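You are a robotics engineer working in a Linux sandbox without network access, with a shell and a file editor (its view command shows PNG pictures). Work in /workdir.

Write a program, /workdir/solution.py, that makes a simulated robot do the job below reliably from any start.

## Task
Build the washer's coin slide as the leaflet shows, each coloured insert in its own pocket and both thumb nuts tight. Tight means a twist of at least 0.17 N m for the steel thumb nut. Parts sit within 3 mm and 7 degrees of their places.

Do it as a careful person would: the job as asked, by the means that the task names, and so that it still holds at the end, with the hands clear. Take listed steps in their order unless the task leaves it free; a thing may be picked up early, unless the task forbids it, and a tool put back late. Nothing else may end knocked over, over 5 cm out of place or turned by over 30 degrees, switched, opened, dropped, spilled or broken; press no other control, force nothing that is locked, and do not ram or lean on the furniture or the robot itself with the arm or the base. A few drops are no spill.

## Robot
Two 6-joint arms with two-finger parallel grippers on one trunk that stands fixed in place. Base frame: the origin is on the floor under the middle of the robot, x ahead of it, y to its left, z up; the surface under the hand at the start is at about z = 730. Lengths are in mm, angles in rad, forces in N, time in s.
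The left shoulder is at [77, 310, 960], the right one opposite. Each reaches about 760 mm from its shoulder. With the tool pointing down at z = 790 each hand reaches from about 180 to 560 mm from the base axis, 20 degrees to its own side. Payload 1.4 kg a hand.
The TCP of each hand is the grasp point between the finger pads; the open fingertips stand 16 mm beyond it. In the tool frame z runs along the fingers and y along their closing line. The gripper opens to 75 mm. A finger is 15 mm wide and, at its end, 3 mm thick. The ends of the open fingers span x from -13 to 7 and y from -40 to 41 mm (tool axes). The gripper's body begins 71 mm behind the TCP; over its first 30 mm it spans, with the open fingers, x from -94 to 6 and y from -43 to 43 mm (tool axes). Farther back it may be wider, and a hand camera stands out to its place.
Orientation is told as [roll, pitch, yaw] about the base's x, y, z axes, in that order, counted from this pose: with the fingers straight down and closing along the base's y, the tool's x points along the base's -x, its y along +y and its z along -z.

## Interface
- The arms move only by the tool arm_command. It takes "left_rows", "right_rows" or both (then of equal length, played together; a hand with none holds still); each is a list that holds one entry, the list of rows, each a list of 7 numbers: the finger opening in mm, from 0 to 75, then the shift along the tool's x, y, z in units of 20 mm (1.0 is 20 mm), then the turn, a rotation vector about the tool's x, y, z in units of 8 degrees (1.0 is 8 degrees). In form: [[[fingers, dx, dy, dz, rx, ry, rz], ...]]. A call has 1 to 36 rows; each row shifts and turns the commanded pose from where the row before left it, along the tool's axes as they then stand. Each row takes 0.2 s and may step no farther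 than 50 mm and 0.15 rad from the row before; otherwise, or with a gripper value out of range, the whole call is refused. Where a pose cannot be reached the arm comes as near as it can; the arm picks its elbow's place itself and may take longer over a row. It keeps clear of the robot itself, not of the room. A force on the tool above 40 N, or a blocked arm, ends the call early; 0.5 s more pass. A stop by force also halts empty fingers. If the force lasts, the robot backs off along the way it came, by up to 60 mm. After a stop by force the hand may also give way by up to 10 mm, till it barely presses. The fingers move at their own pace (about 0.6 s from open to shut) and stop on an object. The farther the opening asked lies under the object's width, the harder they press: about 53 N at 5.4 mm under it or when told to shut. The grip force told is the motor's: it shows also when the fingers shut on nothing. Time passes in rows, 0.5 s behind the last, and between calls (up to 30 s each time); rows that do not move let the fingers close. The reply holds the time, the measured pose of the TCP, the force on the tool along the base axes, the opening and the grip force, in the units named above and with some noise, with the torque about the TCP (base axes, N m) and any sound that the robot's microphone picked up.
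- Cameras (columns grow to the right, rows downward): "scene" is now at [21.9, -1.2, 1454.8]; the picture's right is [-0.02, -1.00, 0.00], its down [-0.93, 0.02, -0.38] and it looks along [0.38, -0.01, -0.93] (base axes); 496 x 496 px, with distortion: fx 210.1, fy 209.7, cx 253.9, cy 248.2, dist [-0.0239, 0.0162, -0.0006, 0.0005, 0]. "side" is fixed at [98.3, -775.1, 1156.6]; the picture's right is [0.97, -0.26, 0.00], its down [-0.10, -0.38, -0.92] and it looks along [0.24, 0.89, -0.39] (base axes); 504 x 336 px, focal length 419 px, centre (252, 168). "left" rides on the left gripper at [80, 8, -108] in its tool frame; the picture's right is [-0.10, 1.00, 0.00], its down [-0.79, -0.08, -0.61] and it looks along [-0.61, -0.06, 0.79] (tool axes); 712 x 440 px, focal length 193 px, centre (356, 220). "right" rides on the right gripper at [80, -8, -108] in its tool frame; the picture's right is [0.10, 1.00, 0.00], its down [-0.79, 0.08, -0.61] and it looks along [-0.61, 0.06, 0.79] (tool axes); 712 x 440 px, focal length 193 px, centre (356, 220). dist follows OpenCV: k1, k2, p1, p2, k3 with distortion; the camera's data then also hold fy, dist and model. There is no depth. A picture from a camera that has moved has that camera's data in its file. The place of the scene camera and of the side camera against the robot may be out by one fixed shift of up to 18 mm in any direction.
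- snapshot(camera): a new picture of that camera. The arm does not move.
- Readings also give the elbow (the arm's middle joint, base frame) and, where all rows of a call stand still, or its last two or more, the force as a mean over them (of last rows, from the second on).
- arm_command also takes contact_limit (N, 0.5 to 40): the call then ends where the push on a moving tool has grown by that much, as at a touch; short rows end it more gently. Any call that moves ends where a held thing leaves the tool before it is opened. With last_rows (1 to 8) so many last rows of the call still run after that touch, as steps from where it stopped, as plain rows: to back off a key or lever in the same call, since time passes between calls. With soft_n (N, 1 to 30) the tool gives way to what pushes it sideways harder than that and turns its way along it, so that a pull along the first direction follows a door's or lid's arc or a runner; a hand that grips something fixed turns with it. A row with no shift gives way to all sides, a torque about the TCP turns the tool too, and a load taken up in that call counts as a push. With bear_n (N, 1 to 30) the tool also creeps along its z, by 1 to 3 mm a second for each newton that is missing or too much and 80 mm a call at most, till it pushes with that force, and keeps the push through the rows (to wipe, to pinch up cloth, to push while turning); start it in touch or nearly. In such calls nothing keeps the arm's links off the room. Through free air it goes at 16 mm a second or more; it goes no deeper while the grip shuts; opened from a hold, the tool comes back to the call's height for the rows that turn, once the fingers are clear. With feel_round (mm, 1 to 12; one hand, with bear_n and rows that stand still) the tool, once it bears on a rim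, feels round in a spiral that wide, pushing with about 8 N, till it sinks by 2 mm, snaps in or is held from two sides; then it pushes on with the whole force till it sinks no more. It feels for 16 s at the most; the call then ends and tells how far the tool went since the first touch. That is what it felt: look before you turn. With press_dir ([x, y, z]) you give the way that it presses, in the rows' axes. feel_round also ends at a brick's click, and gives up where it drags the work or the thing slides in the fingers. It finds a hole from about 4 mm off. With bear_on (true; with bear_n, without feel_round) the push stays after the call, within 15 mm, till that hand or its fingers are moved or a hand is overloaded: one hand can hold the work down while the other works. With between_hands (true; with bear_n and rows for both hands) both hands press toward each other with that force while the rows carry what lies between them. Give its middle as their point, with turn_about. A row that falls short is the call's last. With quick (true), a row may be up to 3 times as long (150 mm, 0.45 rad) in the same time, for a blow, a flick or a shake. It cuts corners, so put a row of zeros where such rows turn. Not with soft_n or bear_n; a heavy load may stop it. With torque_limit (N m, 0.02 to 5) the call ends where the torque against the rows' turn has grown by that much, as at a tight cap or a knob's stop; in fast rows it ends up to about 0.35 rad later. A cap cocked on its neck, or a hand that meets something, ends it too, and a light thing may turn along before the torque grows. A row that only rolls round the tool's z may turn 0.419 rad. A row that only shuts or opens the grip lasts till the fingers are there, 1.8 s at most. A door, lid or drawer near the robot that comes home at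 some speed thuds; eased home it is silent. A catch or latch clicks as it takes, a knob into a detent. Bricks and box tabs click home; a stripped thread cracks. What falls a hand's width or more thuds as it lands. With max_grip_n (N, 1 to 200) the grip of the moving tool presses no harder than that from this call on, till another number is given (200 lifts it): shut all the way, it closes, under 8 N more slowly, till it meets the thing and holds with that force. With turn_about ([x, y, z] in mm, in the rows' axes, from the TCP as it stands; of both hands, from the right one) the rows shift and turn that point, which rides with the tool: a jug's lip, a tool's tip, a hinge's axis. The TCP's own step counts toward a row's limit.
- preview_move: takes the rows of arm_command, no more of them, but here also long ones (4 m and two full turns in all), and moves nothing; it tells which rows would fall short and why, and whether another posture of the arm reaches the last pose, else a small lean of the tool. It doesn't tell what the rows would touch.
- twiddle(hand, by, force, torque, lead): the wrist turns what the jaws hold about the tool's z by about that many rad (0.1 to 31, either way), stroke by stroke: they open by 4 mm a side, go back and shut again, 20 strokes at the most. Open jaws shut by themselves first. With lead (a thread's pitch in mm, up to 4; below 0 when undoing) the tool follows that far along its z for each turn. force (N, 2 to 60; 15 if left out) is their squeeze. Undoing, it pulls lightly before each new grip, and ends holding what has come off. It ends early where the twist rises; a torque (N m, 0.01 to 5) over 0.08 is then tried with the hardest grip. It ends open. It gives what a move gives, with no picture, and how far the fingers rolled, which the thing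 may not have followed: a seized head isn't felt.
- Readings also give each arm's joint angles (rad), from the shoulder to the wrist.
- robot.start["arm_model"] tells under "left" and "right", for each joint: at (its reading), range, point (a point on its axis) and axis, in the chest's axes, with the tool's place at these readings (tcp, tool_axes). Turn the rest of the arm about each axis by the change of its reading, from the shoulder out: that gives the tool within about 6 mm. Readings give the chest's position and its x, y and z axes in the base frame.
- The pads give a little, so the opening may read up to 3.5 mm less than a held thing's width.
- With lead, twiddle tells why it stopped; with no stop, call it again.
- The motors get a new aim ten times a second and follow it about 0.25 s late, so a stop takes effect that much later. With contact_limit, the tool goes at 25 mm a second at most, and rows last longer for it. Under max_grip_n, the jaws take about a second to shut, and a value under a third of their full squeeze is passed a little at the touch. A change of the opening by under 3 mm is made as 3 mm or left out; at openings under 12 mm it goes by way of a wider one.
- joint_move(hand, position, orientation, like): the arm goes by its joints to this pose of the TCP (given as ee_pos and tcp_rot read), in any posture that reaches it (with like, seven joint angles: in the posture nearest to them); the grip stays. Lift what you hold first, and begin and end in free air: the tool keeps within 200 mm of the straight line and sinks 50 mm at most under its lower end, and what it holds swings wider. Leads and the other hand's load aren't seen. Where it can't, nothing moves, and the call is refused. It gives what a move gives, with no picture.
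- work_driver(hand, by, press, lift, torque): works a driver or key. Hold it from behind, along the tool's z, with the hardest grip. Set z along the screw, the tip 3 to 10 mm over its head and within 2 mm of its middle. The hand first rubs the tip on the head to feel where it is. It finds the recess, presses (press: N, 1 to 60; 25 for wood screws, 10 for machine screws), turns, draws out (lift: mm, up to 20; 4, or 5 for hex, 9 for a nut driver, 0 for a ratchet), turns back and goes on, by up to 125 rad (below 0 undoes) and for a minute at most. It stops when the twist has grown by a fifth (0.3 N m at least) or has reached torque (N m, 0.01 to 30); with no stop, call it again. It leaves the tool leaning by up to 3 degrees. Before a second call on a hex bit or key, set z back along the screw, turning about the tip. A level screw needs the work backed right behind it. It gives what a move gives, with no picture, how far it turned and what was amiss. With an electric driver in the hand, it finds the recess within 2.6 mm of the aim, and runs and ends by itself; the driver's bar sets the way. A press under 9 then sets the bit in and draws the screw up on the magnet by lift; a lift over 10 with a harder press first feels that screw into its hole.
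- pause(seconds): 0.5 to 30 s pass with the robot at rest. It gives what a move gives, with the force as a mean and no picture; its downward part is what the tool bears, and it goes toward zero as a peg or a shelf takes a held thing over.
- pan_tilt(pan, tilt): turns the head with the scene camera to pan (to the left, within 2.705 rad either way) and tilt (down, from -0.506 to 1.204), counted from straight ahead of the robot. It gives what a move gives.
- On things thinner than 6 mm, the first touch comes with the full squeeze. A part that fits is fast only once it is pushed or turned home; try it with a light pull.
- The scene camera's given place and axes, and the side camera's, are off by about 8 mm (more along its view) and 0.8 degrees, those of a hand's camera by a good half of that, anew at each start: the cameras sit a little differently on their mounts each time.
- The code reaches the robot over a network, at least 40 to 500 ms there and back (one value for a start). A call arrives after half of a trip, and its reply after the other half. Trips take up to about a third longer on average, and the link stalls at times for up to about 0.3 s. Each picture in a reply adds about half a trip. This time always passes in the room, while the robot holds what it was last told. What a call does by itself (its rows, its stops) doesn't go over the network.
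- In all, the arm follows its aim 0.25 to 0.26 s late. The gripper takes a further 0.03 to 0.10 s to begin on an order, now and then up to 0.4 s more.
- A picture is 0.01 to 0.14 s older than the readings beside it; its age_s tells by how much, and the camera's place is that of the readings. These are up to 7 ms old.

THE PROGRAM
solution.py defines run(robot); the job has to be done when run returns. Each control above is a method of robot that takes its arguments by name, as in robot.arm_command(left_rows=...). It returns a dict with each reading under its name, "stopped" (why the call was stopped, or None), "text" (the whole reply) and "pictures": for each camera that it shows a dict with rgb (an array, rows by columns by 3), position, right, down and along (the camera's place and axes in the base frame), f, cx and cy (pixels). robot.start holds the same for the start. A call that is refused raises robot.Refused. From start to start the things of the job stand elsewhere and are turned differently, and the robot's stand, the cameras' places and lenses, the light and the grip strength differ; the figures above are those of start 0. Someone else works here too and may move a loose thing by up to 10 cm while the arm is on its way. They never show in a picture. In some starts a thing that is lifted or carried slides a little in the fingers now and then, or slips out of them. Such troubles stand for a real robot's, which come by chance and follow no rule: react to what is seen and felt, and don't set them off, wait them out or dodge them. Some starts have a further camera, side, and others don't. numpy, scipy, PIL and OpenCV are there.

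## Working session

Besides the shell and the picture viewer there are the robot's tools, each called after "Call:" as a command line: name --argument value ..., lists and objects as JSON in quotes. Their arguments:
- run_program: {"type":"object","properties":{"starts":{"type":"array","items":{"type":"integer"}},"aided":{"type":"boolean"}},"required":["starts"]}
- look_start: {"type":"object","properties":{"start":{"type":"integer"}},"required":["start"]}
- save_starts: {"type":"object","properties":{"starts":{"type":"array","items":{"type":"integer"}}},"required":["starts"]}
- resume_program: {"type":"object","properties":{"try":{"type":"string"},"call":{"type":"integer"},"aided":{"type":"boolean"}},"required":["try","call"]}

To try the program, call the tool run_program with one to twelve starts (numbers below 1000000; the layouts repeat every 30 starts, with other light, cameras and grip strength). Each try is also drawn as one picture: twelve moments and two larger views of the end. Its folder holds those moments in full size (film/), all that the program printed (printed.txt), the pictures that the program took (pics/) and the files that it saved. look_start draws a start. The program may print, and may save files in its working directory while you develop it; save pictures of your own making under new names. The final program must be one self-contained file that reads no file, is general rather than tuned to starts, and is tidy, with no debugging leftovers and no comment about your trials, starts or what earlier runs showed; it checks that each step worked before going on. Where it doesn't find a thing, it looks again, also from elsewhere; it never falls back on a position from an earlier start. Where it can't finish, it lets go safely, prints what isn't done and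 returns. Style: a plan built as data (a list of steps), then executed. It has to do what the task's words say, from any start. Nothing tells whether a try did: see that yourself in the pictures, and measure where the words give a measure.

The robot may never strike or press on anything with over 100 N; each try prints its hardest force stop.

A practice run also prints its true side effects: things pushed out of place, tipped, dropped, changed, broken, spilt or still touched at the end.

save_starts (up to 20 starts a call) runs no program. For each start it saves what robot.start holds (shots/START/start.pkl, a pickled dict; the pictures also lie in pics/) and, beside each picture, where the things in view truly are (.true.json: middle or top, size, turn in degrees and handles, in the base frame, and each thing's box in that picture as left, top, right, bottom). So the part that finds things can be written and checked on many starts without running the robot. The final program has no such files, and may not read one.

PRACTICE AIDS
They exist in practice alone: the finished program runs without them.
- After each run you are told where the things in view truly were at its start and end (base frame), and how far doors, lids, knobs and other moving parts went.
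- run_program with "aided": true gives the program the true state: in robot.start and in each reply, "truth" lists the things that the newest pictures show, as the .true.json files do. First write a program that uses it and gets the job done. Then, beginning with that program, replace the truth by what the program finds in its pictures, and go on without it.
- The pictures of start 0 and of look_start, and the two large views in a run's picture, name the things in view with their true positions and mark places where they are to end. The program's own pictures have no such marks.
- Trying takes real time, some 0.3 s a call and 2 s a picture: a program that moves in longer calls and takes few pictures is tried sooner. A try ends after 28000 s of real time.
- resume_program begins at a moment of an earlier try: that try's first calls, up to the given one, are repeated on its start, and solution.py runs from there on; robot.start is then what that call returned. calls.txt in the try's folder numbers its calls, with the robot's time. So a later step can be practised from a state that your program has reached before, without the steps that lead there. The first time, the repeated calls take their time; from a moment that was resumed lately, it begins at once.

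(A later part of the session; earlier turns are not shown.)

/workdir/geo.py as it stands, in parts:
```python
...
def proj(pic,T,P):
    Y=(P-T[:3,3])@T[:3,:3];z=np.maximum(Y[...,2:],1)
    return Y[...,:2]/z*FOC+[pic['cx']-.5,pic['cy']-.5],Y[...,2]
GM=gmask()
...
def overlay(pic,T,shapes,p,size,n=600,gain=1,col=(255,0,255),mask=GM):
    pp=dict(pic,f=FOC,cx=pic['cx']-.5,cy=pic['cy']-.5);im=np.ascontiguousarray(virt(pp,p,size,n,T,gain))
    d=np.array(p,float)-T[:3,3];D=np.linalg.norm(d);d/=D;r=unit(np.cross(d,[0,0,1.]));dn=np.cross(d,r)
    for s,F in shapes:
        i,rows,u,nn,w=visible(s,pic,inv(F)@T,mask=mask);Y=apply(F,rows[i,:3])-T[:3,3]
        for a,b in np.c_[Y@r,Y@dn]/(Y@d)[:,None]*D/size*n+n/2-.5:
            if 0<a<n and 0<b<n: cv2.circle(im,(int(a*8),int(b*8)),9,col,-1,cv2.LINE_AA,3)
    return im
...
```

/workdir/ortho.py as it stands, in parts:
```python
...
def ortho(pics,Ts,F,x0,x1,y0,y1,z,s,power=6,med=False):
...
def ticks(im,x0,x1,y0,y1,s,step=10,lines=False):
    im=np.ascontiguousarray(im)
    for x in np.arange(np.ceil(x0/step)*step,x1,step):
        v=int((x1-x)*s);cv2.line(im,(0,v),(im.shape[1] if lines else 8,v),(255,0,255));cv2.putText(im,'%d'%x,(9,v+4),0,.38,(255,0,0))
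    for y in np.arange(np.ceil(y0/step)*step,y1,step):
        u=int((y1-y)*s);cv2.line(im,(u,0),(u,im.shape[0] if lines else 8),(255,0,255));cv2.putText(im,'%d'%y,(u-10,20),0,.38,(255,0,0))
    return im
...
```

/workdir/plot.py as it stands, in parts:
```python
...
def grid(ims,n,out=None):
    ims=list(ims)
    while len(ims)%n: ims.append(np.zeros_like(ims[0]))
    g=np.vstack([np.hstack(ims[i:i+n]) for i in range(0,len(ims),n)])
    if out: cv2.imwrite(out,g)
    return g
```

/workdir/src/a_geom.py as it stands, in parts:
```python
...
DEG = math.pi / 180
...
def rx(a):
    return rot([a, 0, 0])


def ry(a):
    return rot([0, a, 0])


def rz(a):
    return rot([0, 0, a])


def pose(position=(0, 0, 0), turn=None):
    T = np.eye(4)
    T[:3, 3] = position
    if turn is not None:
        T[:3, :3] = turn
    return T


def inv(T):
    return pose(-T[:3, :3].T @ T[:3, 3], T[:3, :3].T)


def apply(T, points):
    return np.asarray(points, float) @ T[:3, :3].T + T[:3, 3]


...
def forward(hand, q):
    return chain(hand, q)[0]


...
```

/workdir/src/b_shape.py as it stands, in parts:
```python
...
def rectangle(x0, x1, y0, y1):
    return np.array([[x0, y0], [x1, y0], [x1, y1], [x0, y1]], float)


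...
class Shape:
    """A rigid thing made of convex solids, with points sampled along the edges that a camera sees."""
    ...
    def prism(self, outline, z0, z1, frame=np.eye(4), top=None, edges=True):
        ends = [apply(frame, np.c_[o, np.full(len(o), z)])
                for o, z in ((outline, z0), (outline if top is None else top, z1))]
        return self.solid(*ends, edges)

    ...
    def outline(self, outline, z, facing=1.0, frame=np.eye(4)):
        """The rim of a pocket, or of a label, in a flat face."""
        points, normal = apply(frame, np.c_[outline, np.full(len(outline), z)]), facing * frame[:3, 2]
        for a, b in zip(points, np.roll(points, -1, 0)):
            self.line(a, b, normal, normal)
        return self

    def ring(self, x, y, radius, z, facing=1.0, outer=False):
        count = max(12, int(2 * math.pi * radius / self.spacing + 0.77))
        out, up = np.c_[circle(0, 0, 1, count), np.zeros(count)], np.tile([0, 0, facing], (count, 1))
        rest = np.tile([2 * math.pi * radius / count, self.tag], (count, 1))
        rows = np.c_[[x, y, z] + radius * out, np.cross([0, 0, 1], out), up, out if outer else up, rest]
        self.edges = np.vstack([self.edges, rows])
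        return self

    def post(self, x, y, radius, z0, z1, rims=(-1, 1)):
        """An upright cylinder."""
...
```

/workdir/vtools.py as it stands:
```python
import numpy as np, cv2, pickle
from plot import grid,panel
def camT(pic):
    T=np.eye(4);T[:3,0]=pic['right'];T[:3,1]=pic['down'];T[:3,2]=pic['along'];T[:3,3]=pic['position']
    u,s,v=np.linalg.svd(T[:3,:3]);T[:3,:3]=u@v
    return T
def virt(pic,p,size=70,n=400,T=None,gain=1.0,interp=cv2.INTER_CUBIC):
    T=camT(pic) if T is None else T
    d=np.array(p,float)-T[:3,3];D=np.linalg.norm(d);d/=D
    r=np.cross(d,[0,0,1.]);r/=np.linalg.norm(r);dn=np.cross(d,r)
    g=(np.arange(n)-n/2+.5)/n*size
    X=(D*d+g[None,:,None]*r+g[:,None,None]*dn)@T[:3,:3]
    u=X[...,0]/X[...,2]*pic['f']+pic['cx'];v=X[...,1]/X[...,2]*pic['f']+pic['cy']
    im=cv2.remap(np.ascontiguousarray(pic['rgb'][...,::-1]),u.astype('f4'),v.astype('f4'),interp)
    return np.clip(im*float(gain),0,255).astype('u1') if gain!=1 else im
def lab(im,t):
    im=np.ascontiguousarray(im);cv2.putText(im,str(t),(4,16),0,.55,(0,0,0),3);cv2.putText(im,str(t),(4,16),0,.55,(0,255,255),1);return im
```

```bash
cd /workdir
cat > p1.py <<'EOF'
from geo import *
L=pickle.load(open('views0.pkl','rb'));T,good,B=pickle.load(open('g3.pkl','rb'))
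def W(p): return apply(inv(B),p)
def best(p,n=8,skip=()):
    o=[]
    for i in range(len(L)):
        u,z=proj(L[i]['pic'],T[i],np.array(p,float))
        if good[i]>40 and z>20 and 15<u[0]<697 and 15<u[1]<425 and GM[int(u[1]),int(u[0])] and i not in skip: o.append((np.linalg.norm(T[i,:3,3]-p)*(z/np.linalg.norm(T[i,:3,3]-p))**1.5,i))
    return [i for _,i in sorted(o)[:n]]
def show(p,size,I,shapes=(),n=440,cols=4,out='v/a.png',gain=1,Ts=None):
    Ts=T[I] if Ts is None else Ts
    grid([lab(overlay(L[i]['pic'],t,shapes,p,size,n,gain),i) for i,t in zip(I,Ts)],cols,out)
if __name__=='__main__':
    p=W([294,31,765]);I=best(p,6);print(p,I,T[I,:3,3]);show(p,220,I,n=560,cols=3)
    p=W([371,311,760]);I=best(p,6);print(p,I,T[I,:3,3]);show(p,190,I,n=460,cols=3,out='v/b.png')
EOF
python p1.py
```

```text
[-182.76  -34.49   25.  ] [25, 37, 12, 6, 31, 24] [[-254.95  -31.23  138.29]
 [-335.44 -241.73  139.77]
 [-225.73  139.42  143.73]
 [ -26.21   39.99  192.47]
 [-267.27  -75.12  135.58]
 [-243.31   52.27  142.34]]
[-134.59  251.88   20.  ] [22, 17, 15, 14, 16, 25] [[ -69.79  121.1   138.78]
 [-104.97  401.62  143.95]
 [-220.    239.54  143.85]
 [-183.82  315.82  149.96]
 [-174.07  171.41  137.99]
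 [-254.95  -31.23  138.29]]
```

View /workdir/v/a.png

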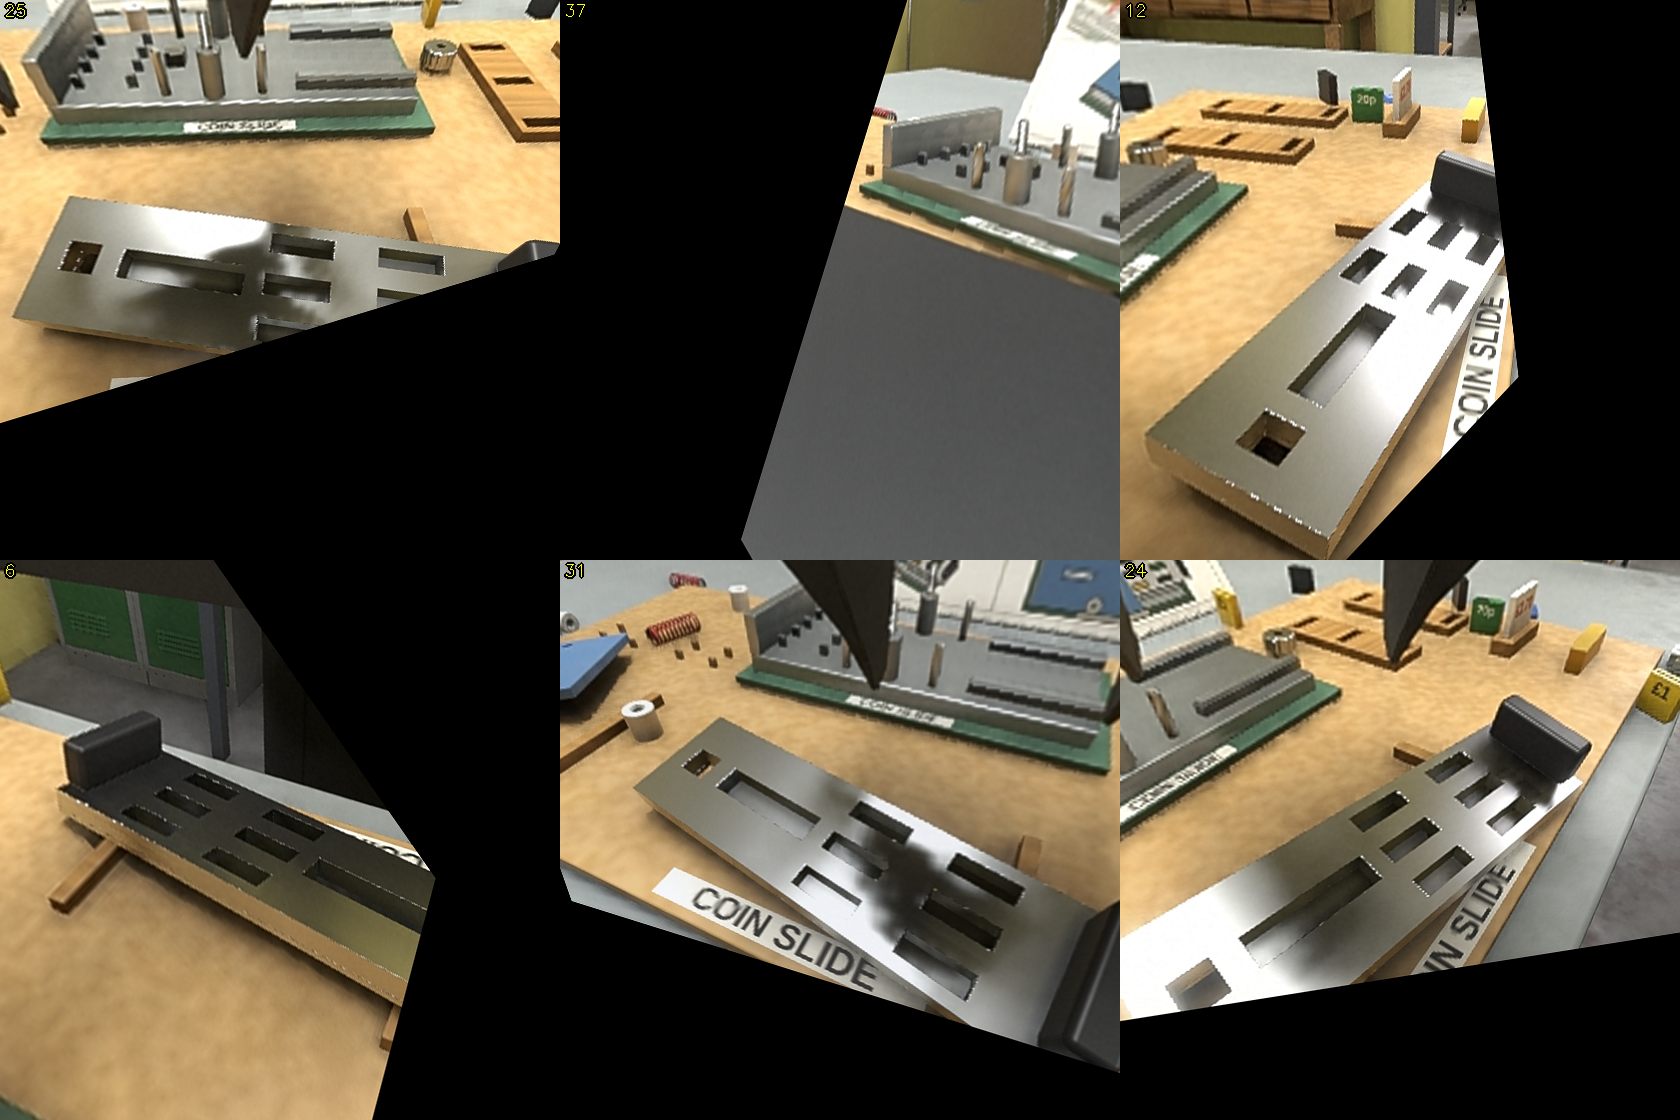

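View /workdir/v/b.png

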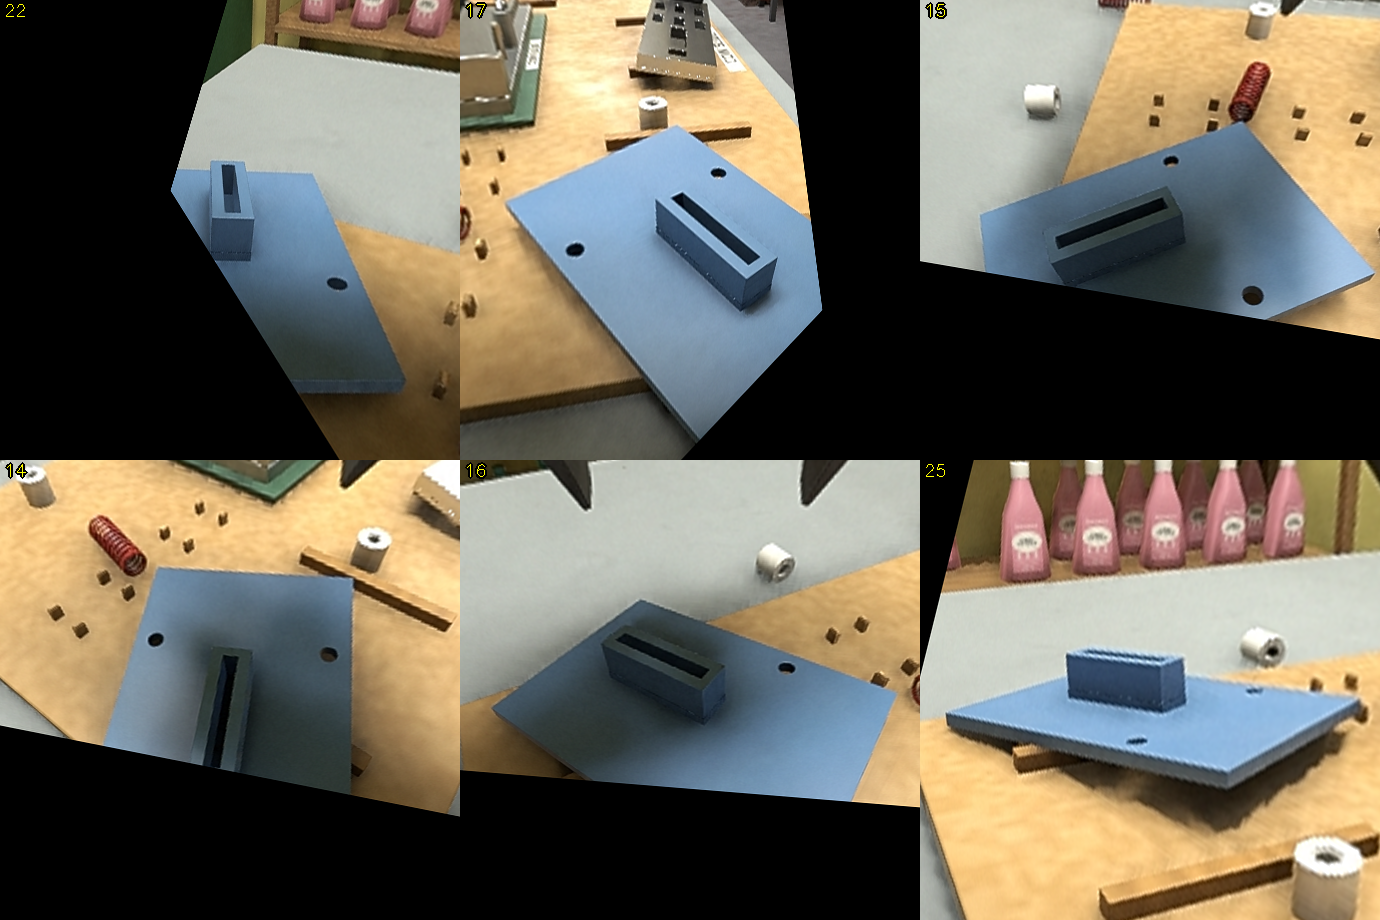

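```bash
cd /workdir && cat > p2.py <<'EOF'
from p1 import *
def P6(p): return pose([p['x'],p['y'],p['z']],rz(p['a']/60)@ry(p['b']/60)@rx(p['c']/30))
def car(p):
    g=type('P',(),p);S=Shape(2.5).box(-101,g.l,-g.w,g.w,0,g.h).box(g.h0,g.h1,-g.hw,g.hw,g.h,g.hz)
    if 'q0' in p:
        S.outline(rectangle(g.q0,g.q1,-g.qw,g.qw),g.h).outline(rectangle(g.s0,g.s1,-g.sw,g.sw),g.h)
        for x in(g.c0,g.c1):
            for y in(-g.dy,0,g.dy): S.outline(rectangle(x-g.pl,x+g.pl,y-g.pw,y+g.pw),g.h)
    return S,P6(p)
def cov(p):
    g=type('P',(),p);S=Shape(2.5).box(-71,g.l,-g.w,g.w,0,g.h).box(g.h0,g.h1,-g.hw,g.hw,g.h,g.hz)
    if 'hx' in p:
        S.outline(rectangle(g.s0,g.s1,-g.sw,g.sw),g.hz).ring(g.hx,g.hy,g.hr,g.h).ring(g.hx,-g.hy,g.hr,g.h)
    return S,P6(p)
if __name__=='__main__':
    c=W([294,31,765]);I=[25,12,31,24,23,32,33,11];pics=[L[i]['pic'] for i in I]
    p=dict(x=c[0]+2.5,y=c[1],z=8,a=(-107+5.83)*DEG*60,b=0,c=10*DEG*30,l=101,w=29,h=14,h0=87,h1=101,hw=26,hz=34)
    p=fit(car,p,pics,T[I].copy(),None,sigs=(8,6,5,4,3,3),fixed=['l','w','h','h0','h1','hw','hz'],psig=5)
    p=fit(car,p,pics,T[I].copy(),None,sigs=(3,3,2,2,1,1,.7));F=P6(p);b=(-110,110,-40,40)
    A=[ticks(ortho([L[i]['pic']],[T[i]],F,*b,p['h'],4,1),*b,4,10) for i in(25,31)]
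    c=W([371,311,760]);I=[14,15,16,17,22,20,21,13];pics=[L[i]['pic'] for i in I]
    q=dict(x=c[0],y=c[1],z=7,a=(-67+5.83)*DEG*60,b=-4,c=0,l=71,w=50,h=6,h0=-38,h1=18,hw=8,hz=26)
    q=fit(cov,q,pics,T[I].copy(),None,sigs=(10,8,6,5,4,3,3),fixed=['l','w','h','h0','h1','hw','hz'],psig=5)
    q=fit(cov,q,pics,T[I].copy(),None,sigs=(4,3,3,2,2,1,1,.7));F=P6(q);b=(-110,110,-60,60)
    A+=[ticks(ortho([L[i]['pic']],[T[i]],F,*b,z,4,1),*b,4,10) for i,z in((15,q['h']),(15,q['hz']))]
    cv2.imwrite('v/a.png',np.hstack(A));pickle.dump((p,q),open('p2.pkl','wb'))
EOF
python p2.py
```

```text
edge med 0.47 px, <0.5: 0.53, n=1946
x=-179.86(0.02) y=-34.89(0.02) z=6.70(0.03) a=-105.75(0.01) b=1.85(0.02) c=5.00(0.03)
edge med 0.17 px, <0.5: 0.85, n=1933
x=-180.10(0.02) y=-34.49(0.05) z=8.37(0.08) a=-105.66(0.01) b=1.81(0.03) c=5.02(0.03) l=100.38(0.52) w=28.87(0.01) h=12.11(0.09) h0=87.68(0.06) h1=100.76(0.07) hw=23.12(0.06) hz=32.56(0.12)
edge med 0.32 px, <0.5: 0.64, n=1628
x=-135.19(0.02) y=251.12(0.02) z=7.19(0.02) a=-63.92(0.02) b=-6.99(0.03) c=-1.89(0.02)
edge med 0.14 px, <0.5: 0.87, n=1596
x=-134.92(0.05) y=250.85(0.09) z=7.37(0.08) a=-63.86(0.03) b=-6.77(0.04) c=-1.91(0.02) l=70.95(0.11) w=50.05(0.02) h=5.85(0.08) h0=-38.58(0.11) h1=12.83(0.12) hw=7.97(0.02) hz=25.74(0.09)
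```

View /workdir/v/a.png

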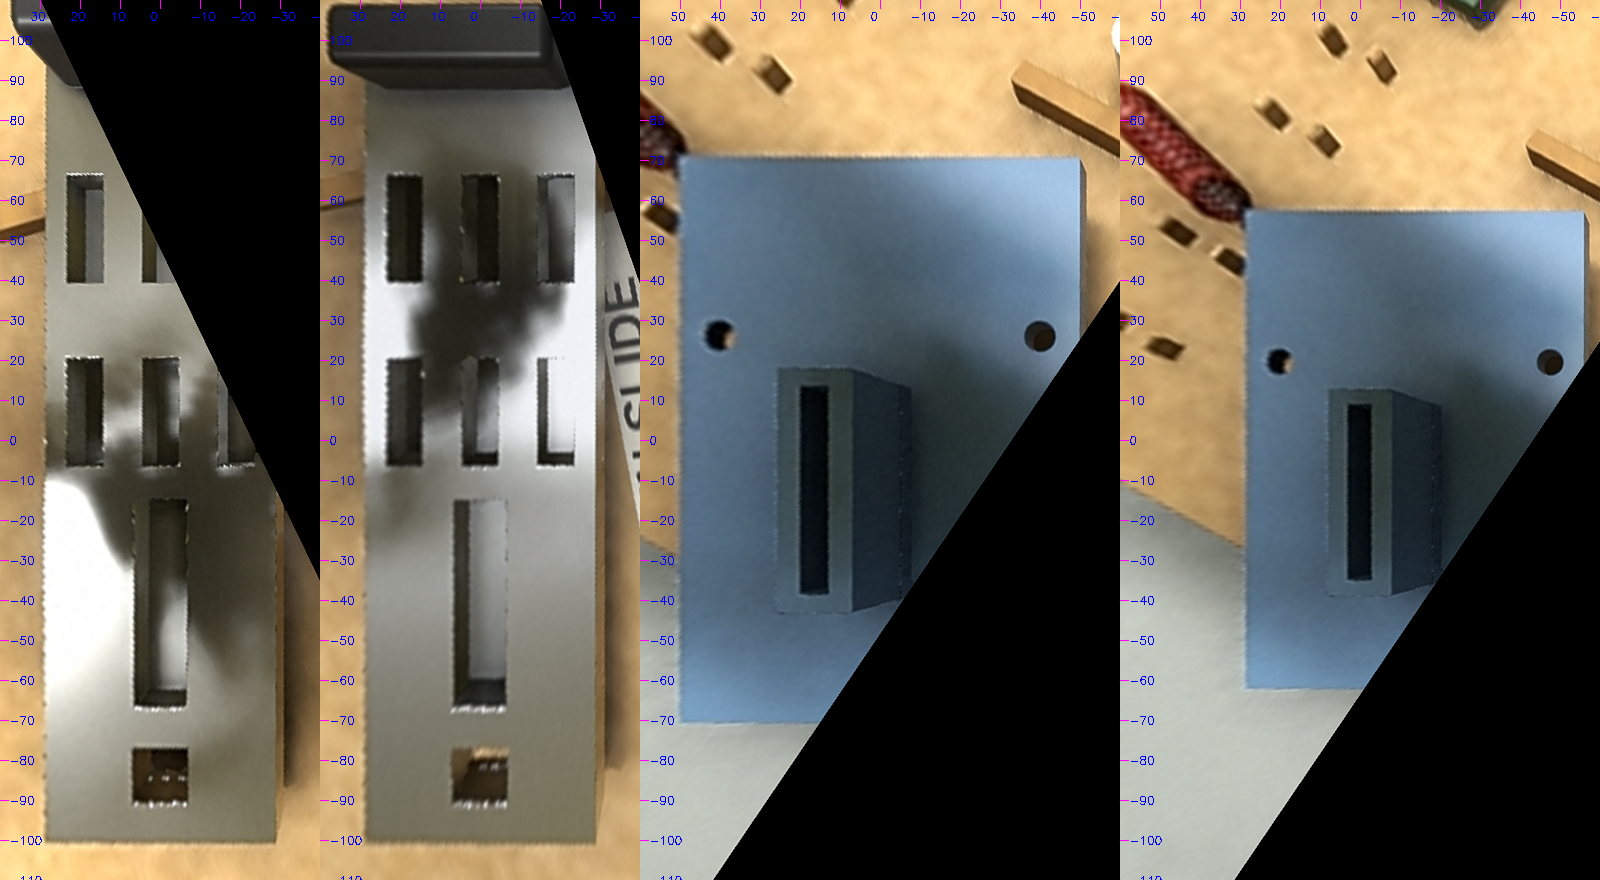

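```bash
cd /workdir && cat > p3.py <<'EOF'
from p2 import *
p,q=pickle.load(open('p2.pkl','rb'))
I=[25,12,31,24,23,32,33,11];pics=[L[i]['pic'] for i in I]
p.update(q0=-91,q1=-77,qw=7,s0=-67.5,s1=-15,sw=6.7,c0=7,c1=53,dy=19,pl=13.6,pw=4.6)
p=fit(car,p,pics,T[I].copy(),(.3,.001),sigs=(1.5,1,1,.7,.5,.5))
I=[14,15,16,17,22,20,21,13];pics=[L[i]['pic'] for i in I]
q.update(s0=-35,s1=9,sw=3,hx=26,hy=40,hr=3.8)
q=fit(cov,q,pics,T[I].copy(),(.3,.001),sigs=(1.5,1,1,.7,.5,.5))
ims=[]
for c,size in(([271,-224,750],65),([329,-230,761],70),([485,254,748],60),([483,384,739],32),([567,-145,753],45),([348,-323,734],45),([405,-289,753],45),([587,-273,743],45)):
    c=W(c)
    ims+=[lab(overlay(L[i]['pic'],T[i],[],c,size,250,1.2),i) for i in best(c,3)]
for c in([10,-165,10],[-250,-355,0]):
    ims+=[lab(overlay(L[i]['pic'],T[i],[],c,50,250,1.2),i) for i in best(c,6)]
grid(ims,6,'v/a.png')
EOF
python p3.py
```

```text
edge med 0.14 px, <0.5: 0.89, n=3694
x=-180.06(0.13) y=-34.41(0.15) z=8.26(0.19) a=-105.63(0.03) b=1.91(0.04) c=4.99(0.04) l=101.13(0.54) w=28.93(0.03) h=11.98(0.09) h0=87.80(0.18) h1=100.88(0.20) hw=23.12(0.07) hz=32.74(0.13) q0=-90.77(0.11) q1=-77.13(0.11) qw=6.98(0.06) s0=-66.95(0.11) s1=-15.06(0.14) sw=6.64(0.03) c0=7.00(0.12) c1=52.98(0.15) dy=18.99(0.03) pl=13.47(0.03) pw=4.58(0.02)
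edge med 0.09 px, <0.5: 0.95, n=1960
x=-134.98(0.14) y=250.71(0.19) z=7.50(0.21) a=-63.93(0.04) b=-6.79(0.05) c=-1.88(0.02) l=70.82(0.19) w=50.00(0.06) h=5.84(0.09) h0=-38.95(0.14) h1=12.71(0.16) hw=7.94(0.02) hz=25.78(0.10) s0=-35.11(0.17) s1=8.92(0.20) sw=3.05(0.02) hx=25.96(0.18) hy=40.02(0.08) hr=3.73(0.05)
```

View /workdir/v/a.png

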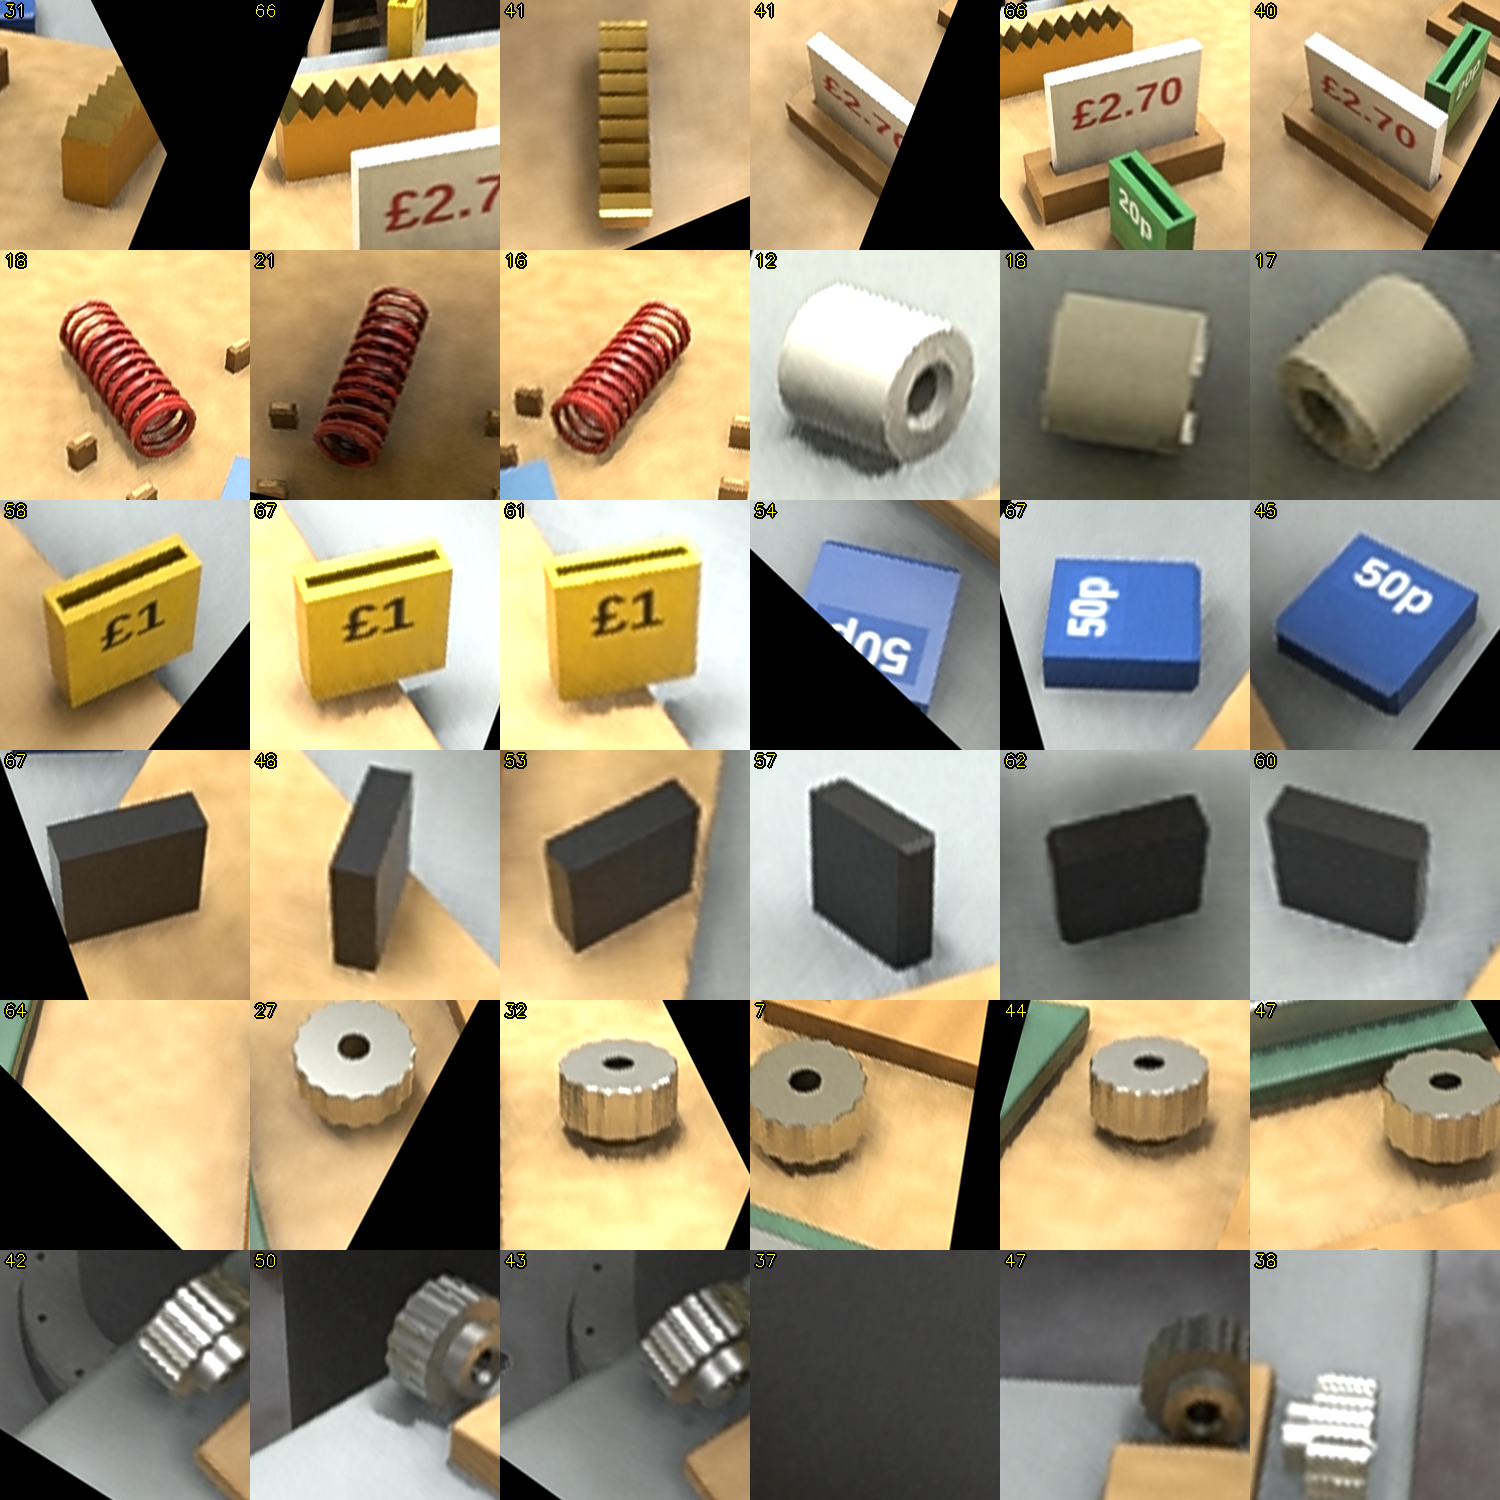

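```bash
cd /workdir && cat > p4.py <<'EOF'
from p1 import *
def G(p): return type('P',(),p)
def run(f,p,c,n=10,cam=(.3,.001),**k):
    I=best(c,n,skip=(6,60));Ts=T[I].copy();print(f.__name__);p=fit(f,p,[L[i]['pic'] for i in I],Ts,cam,mask=GM,**k);return p,I,Ts
ims=[]
def shw(f,r,c,size,ks=(0,1,2)):
    p,I,Ts=r;ims.extend(lab(overlay(L[I[k]]['pic'],Ts[k],[f(p)],c,size,400,1.1),I[k]) for k in ks)
def nut(p):
    g=G(p);return Shape(1.5).post(0,0,g.r,g.z0,g.z1).ring(0,0,g.b,g.z1).post(0,0,g.c,0,g.z0),pose([g.x,g.y,0])
c=[8,-166,10];r=run(nut,dict(x=6,y=-166,r=12,z0=5,z1=16,b=3,c=7),c,sigs=(6,5,4,3,2,1,1,.7,.5),psig=4);shw(nut,r,[r[0]['x'],r[0]['y'],8],40,(1,2,4))
SX=pose(turn=rx(math.pi/2))
def ratchet(p):
    g=G(p);S=Shape(1.5).box(-g.l,g.l,-g.w,g.w,g.z0,g.h)
    for i in range(8):
        x=(i-3.5)*g.pt;S.prism(np.array([[x-g.pt/2,g.h],[x+g.pt/2,g.h],[x+g.sk,g.t]]),-g.w,g.w,SX)
    return S,pose([g.x,g.y,0],rz(g.a/20))
c=W([271,-224,750]);r=run(ratchet,dict(x=c[0],y=c[1],a=-math.pi*10,l=25.5,w=6,z0=1,h=17,pt=6,t=21,sk=0),c,sigs=(2,1,1,.7,.5,.5));shw(ratchet,r,c,65,(2,3,4))
def plate(p):
    g=G(p);S=Shape(2).box(-g.l,g.l,-g.w,g.w,0,g.h).box(-g.a,g.a,-g.b,g.b,0,g.c)
    return S,pose([g.x,g.y,0],rz(-math.pi/2))
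c=W([329,-230,761]);r=run(plate,dict(x=c[0],y=c[1],l=21.5,w=2.5,h=42,a=28,b=8,c=12),c,sigs=(3,2,1,1,.7,.5,.5));shw(plate,r,c,75,(1,2))
def rack(p):
    g=G(p);S=Shape(2.5).box(-g.l,g.l,-g.w,g.w,0,g.h)
    for x in(-g.d,0,g.d): S.outline(rectangle(x-g.a,x+g.a,-g.b,g.b),g.h)
    return S,pose([g.x,g.y,0])
for c in([-12,-210,4],[-12,-291,4]):
    r=run(rack,dict(x=c[0],y=c[1],l=58,w=18,h=8,d=48,a=5,b=14),c,sigs=(6,4,3,2,1,1,.7,.5,.5),psig=4);shw(rack,r,c,140,(1,2))
grid(ims,4,'v/a.png')
I=[i for i in range(len(L)) if good[i]>60 and i not in(6,7,60)];b=(-250,130,-380,330)
cv2.imwrite('v/b.png',ticks(ortho([L[i]['pic'] for i in I],T[I],np.eye(4),*b,0,2.2,8),*b,2.2,20))
EOF
python p4.py
```

```text
nut
edge med 0.75 px, <0.5: 0.34, n=536
x=5.17(0.22) y=-164.79(0.17) r=12.82(0.07) z0=12.01(0.25) z1=16.64(0.22) b=5.60(0.11) c=2.29(0.16)
ratchet
edge med 0.16 px, <0.5: 0.82, n=3324
x=-179.84(0.12) y=-290.35(0.13) a=-31.40(0.02) l=25.52(0.04) w=6.01(0.02) z0=1.64(0.19) h=18.20(0.17) pt=6.00(0.01) t=22.23(0.17) sk=-0.06(0.03)
plate
edge med 0.09 px, <0.5: 0.93, n=1762
x=-121.74(0.12) y=-290.35(0.12) l=21.45(0.03) w=2.54(0.02) h=41.90(0.07) a=28.13(0.04) b=9.11(0.03) c=11.52(0.07)
rack
edge med 0.12 px, <0.5: 0.93, n=2167
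x=-9.77(0.12) y=-210.15(0.12) l=59.81(0.05) w=18.79(0.02) h=7.55(0.06) d=50.17(0.04) a=4.88(0.02) b=13.85(0.04)
rack
edge med 0.15 px, <0.5: 0.82, n=1959
x=-9.96(0.13) y=-290.29(0.11) l=59.64(0.06) w=18.70(0.02) h=8.12(0.11) d=49.97(0.05) a=4.81(0.02) b=13.85(0.03)
```

View /workdir/v/a.png

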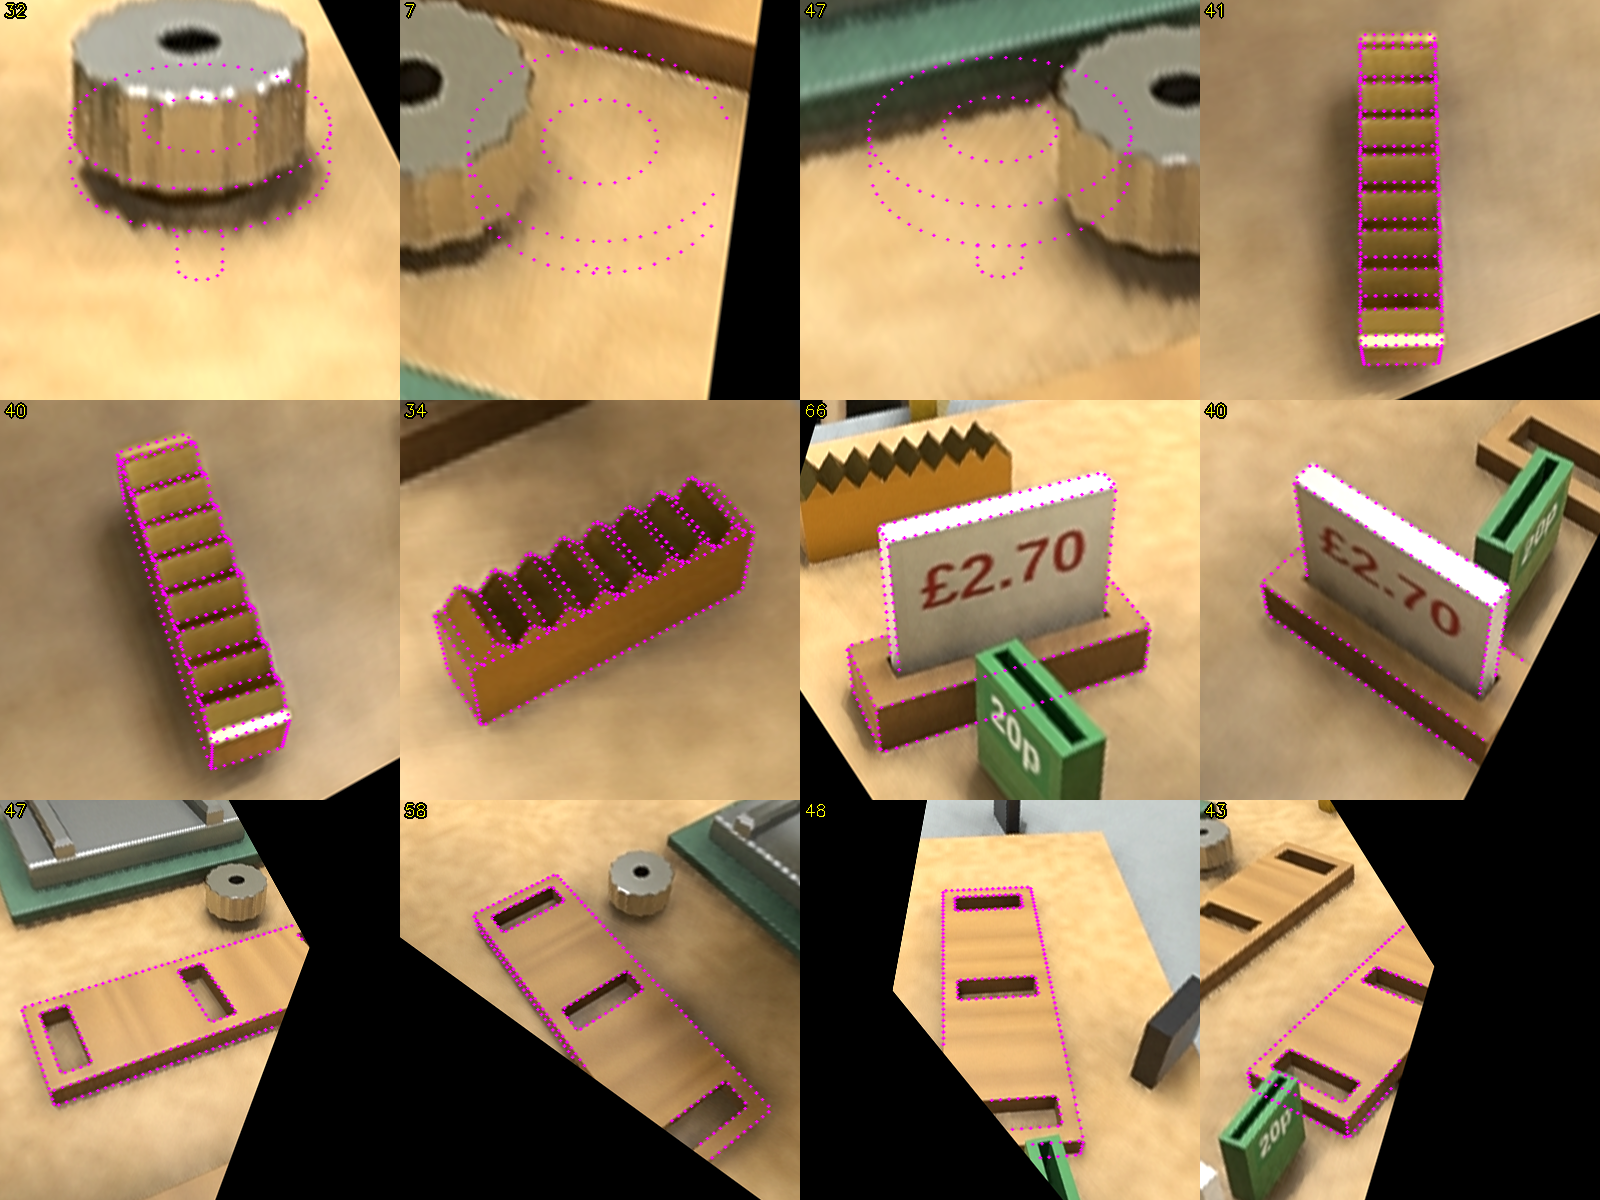

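View /workdir/v/b.png

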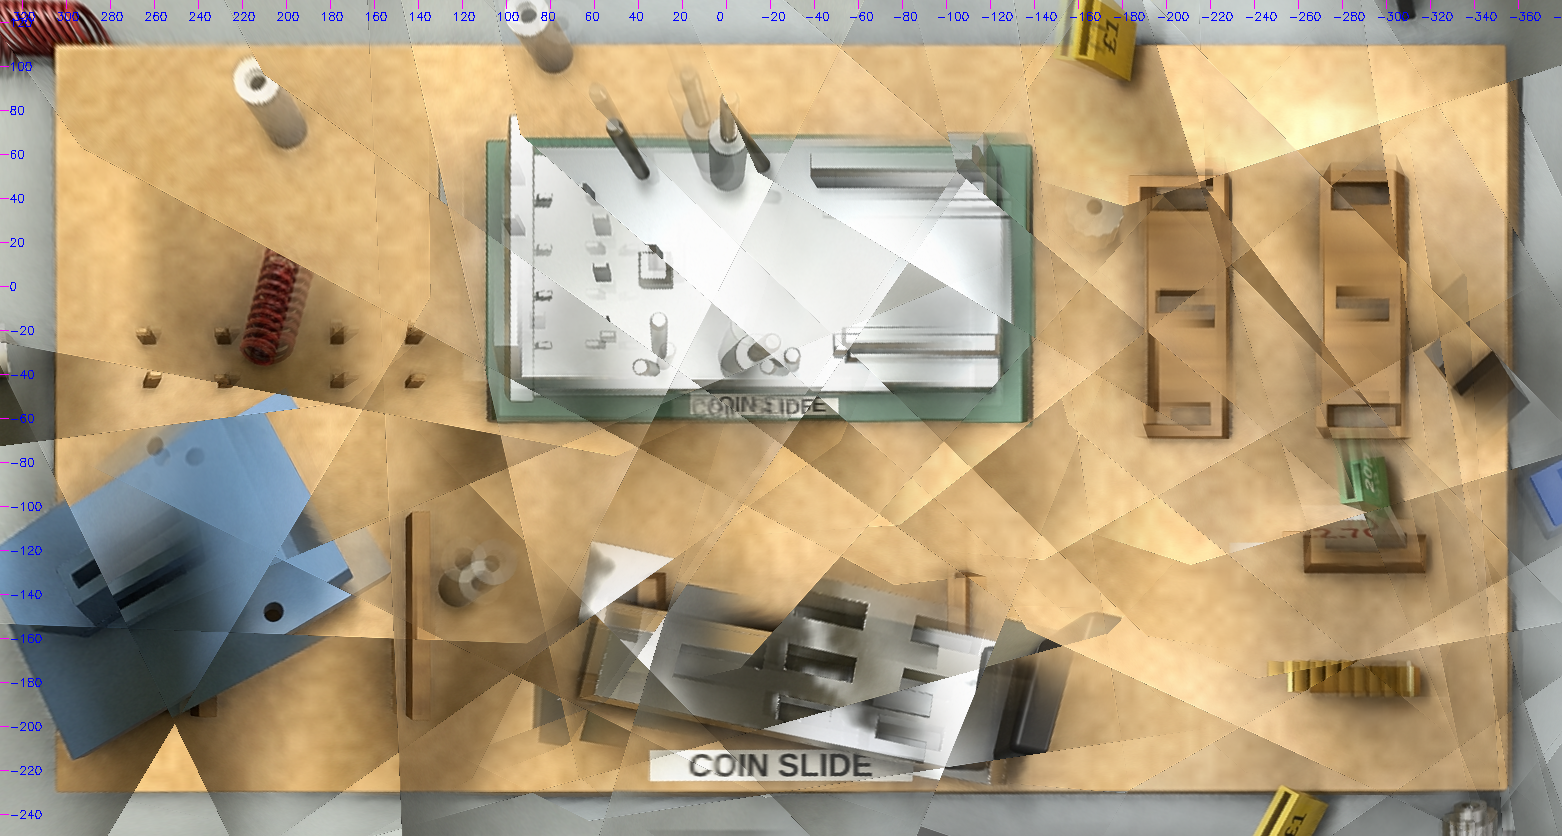

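```bash
cd /workdir && cat > p5.py <<'EOF'
from p1 import *
def G(p): return type('P',(),p)
def run(f,p,c,n=10,cam=(.3,.001),**k):
    I=best(c,n,skip=(6,60));Ts=T[I].copy();print(f.__name__);p=fit(f,p,[L[i]['pic'] for i in I],Ts,cam,mask=GM,**k);return p,I,Ts
def nut(p):
    g=G(p);return Shape(1.5).post(0,0,g.r,g.z0,g.z1).ring(0,0,g.b,g.z1).post(0,0,g.c,0,g.z0),pose([g.x,g.y,0])
c=[22,-166,10];r=run(nut,dict(x=22,y=-165,r=12,z0=5,z1=16,b=3,c=7),c,14,sigs=(3,2,1,1,.7,.5),psig=4)
def wood(p):
    g=G(p);S=Shape(2)
    for y in(g.a0,g.a1): S.box(g.ax0,g.ax1,y-g.w,y+g.w,0,g.h)
    for y in(g.b0,g.b1): S.box(g.bx0,g.bx1,y-g.w,y+g.w,0,g.h2)
    return S,np.eye(4)
def pegs(p):
    g=G(p);S=Shape(2)
    for x in(g.x0,g.x1):
        for y in(g.y0,g.y1,g.y2,g.y3): S.box(x-g.a,x+g.a,y-g.b,y+g.b,0,g.h)
    return S,np.eye(4)
from p2 import car,cov
p,q=pickle.load(open('p2.pkl','rb'))
r=run(wood,dict(a0=140,a1=240,ax0=-197,ax1=-105,w=4,h=8,b0=35,b1=-105,bx0=-200,bx1=-134,h2=8),[-150,50,0],25,sigs=(3,3,2,1,1,.7,.5),psig=4,others=[car(p),cov(q)])
r=run(pegs,dict(x0=-43,x1=-23,y0=143,y1=177,y2=228,y3=262,a=1.3,b=3,h=7),[-30,200,0],12,sigs=(2,1,1,.7,.5),psig=4,others=[cov(q)])
def label(p):
    g=G(p);return Shape(2).outline(rectangle(g.x0,g.x1,g.y0,g.y1),0).outline(rectangle(g.a0,g.a1,g.b0,g.b1),8),np.eye(4)
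r=run(label,dict(x0=-225,x1=-211,y0=-85,y1=35,a0=-60,a1=-51,b0=-47,b1=17),[-130,-20,0],14,sigs=(2,1,1,.7,.5),psig=4,others=[car(p)])
import json
ims=[]
for s in(0,5):
    for h in('left','right'):
        im=cv2.imread(f'shots/{s}/pics/000_{h}.png')[170:340,210:550];im=(255*(im/255.)**.6).astype('u1')
        ims.append(cv2.resize(im,None,fx=2.5,fy=2.5,interpolation=cv2.INTER_CUBIC))
grid(ims,2,'v/a.png')
L7=pickle.load(open('runs/007_start0/log.pkl','rb'))
ims=[]
for i in range(30,50):
    l=L7[i];rd=l['rd'];q=np.array(rd['left_joint angles'])[[0,1,3,4,5,6]];c=apply(forward('left',q),[-20,0,-25])
    ims.append(lab((255*(virt(l['pic'],c,190,330)/255.)**.6).astype('u1'),'%d %s w%.0f'%(i,l['cam'][0],rd['left_gripper_width'])))
grid(ims,5,'v/b.png')
EOF
python p5.py
```

```text
nut
edge med 0.48 px, <0.5: 0.52, n=939
x=23.89(0.18) y=-165.02(0.14) r=12.30(0.03) z0=5.62(0.17) z1=16.37(0.16) b=2.42(0.10) c=7.06(0.16)
wood
edge med 0.29 px, <0.5: 0.70, n=2260
a0=141.79(0.14) a1=239.78(0.24) ax0=-195.04(0.14) ax1=-105.06(0.15) w=3.68(0.03) h=7.43(0.06) b0=33.10(0.17) b1=-107.18(0.13) bx0=-199.81(0.18) bx1=-133.16(0.15) h2=7.29(0.11)
pegs
edge med 0.37 px, <0.5: 0.65, n=1468
x0=-44.05(0.14) x1=-24.26(0.15) y0=143.02(0.16) y1=176.99(0.14) y2=227.97(0.15) y3=261.85(0.16) a=0.17(0.03) b=3.09(0.03) h=7.55(0.11)
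label
edge med 0.11 px, <0.5: 0.95, n=1311
x0=-225.18(0.11) x1=-211.06(0.11) y0=-85.31(0.28) y1=35.05(0.17) a0=-60.37(0.13) a1=-51.06(0.13) b0=-50.31(0.18) b1=20.14(0.19)
```

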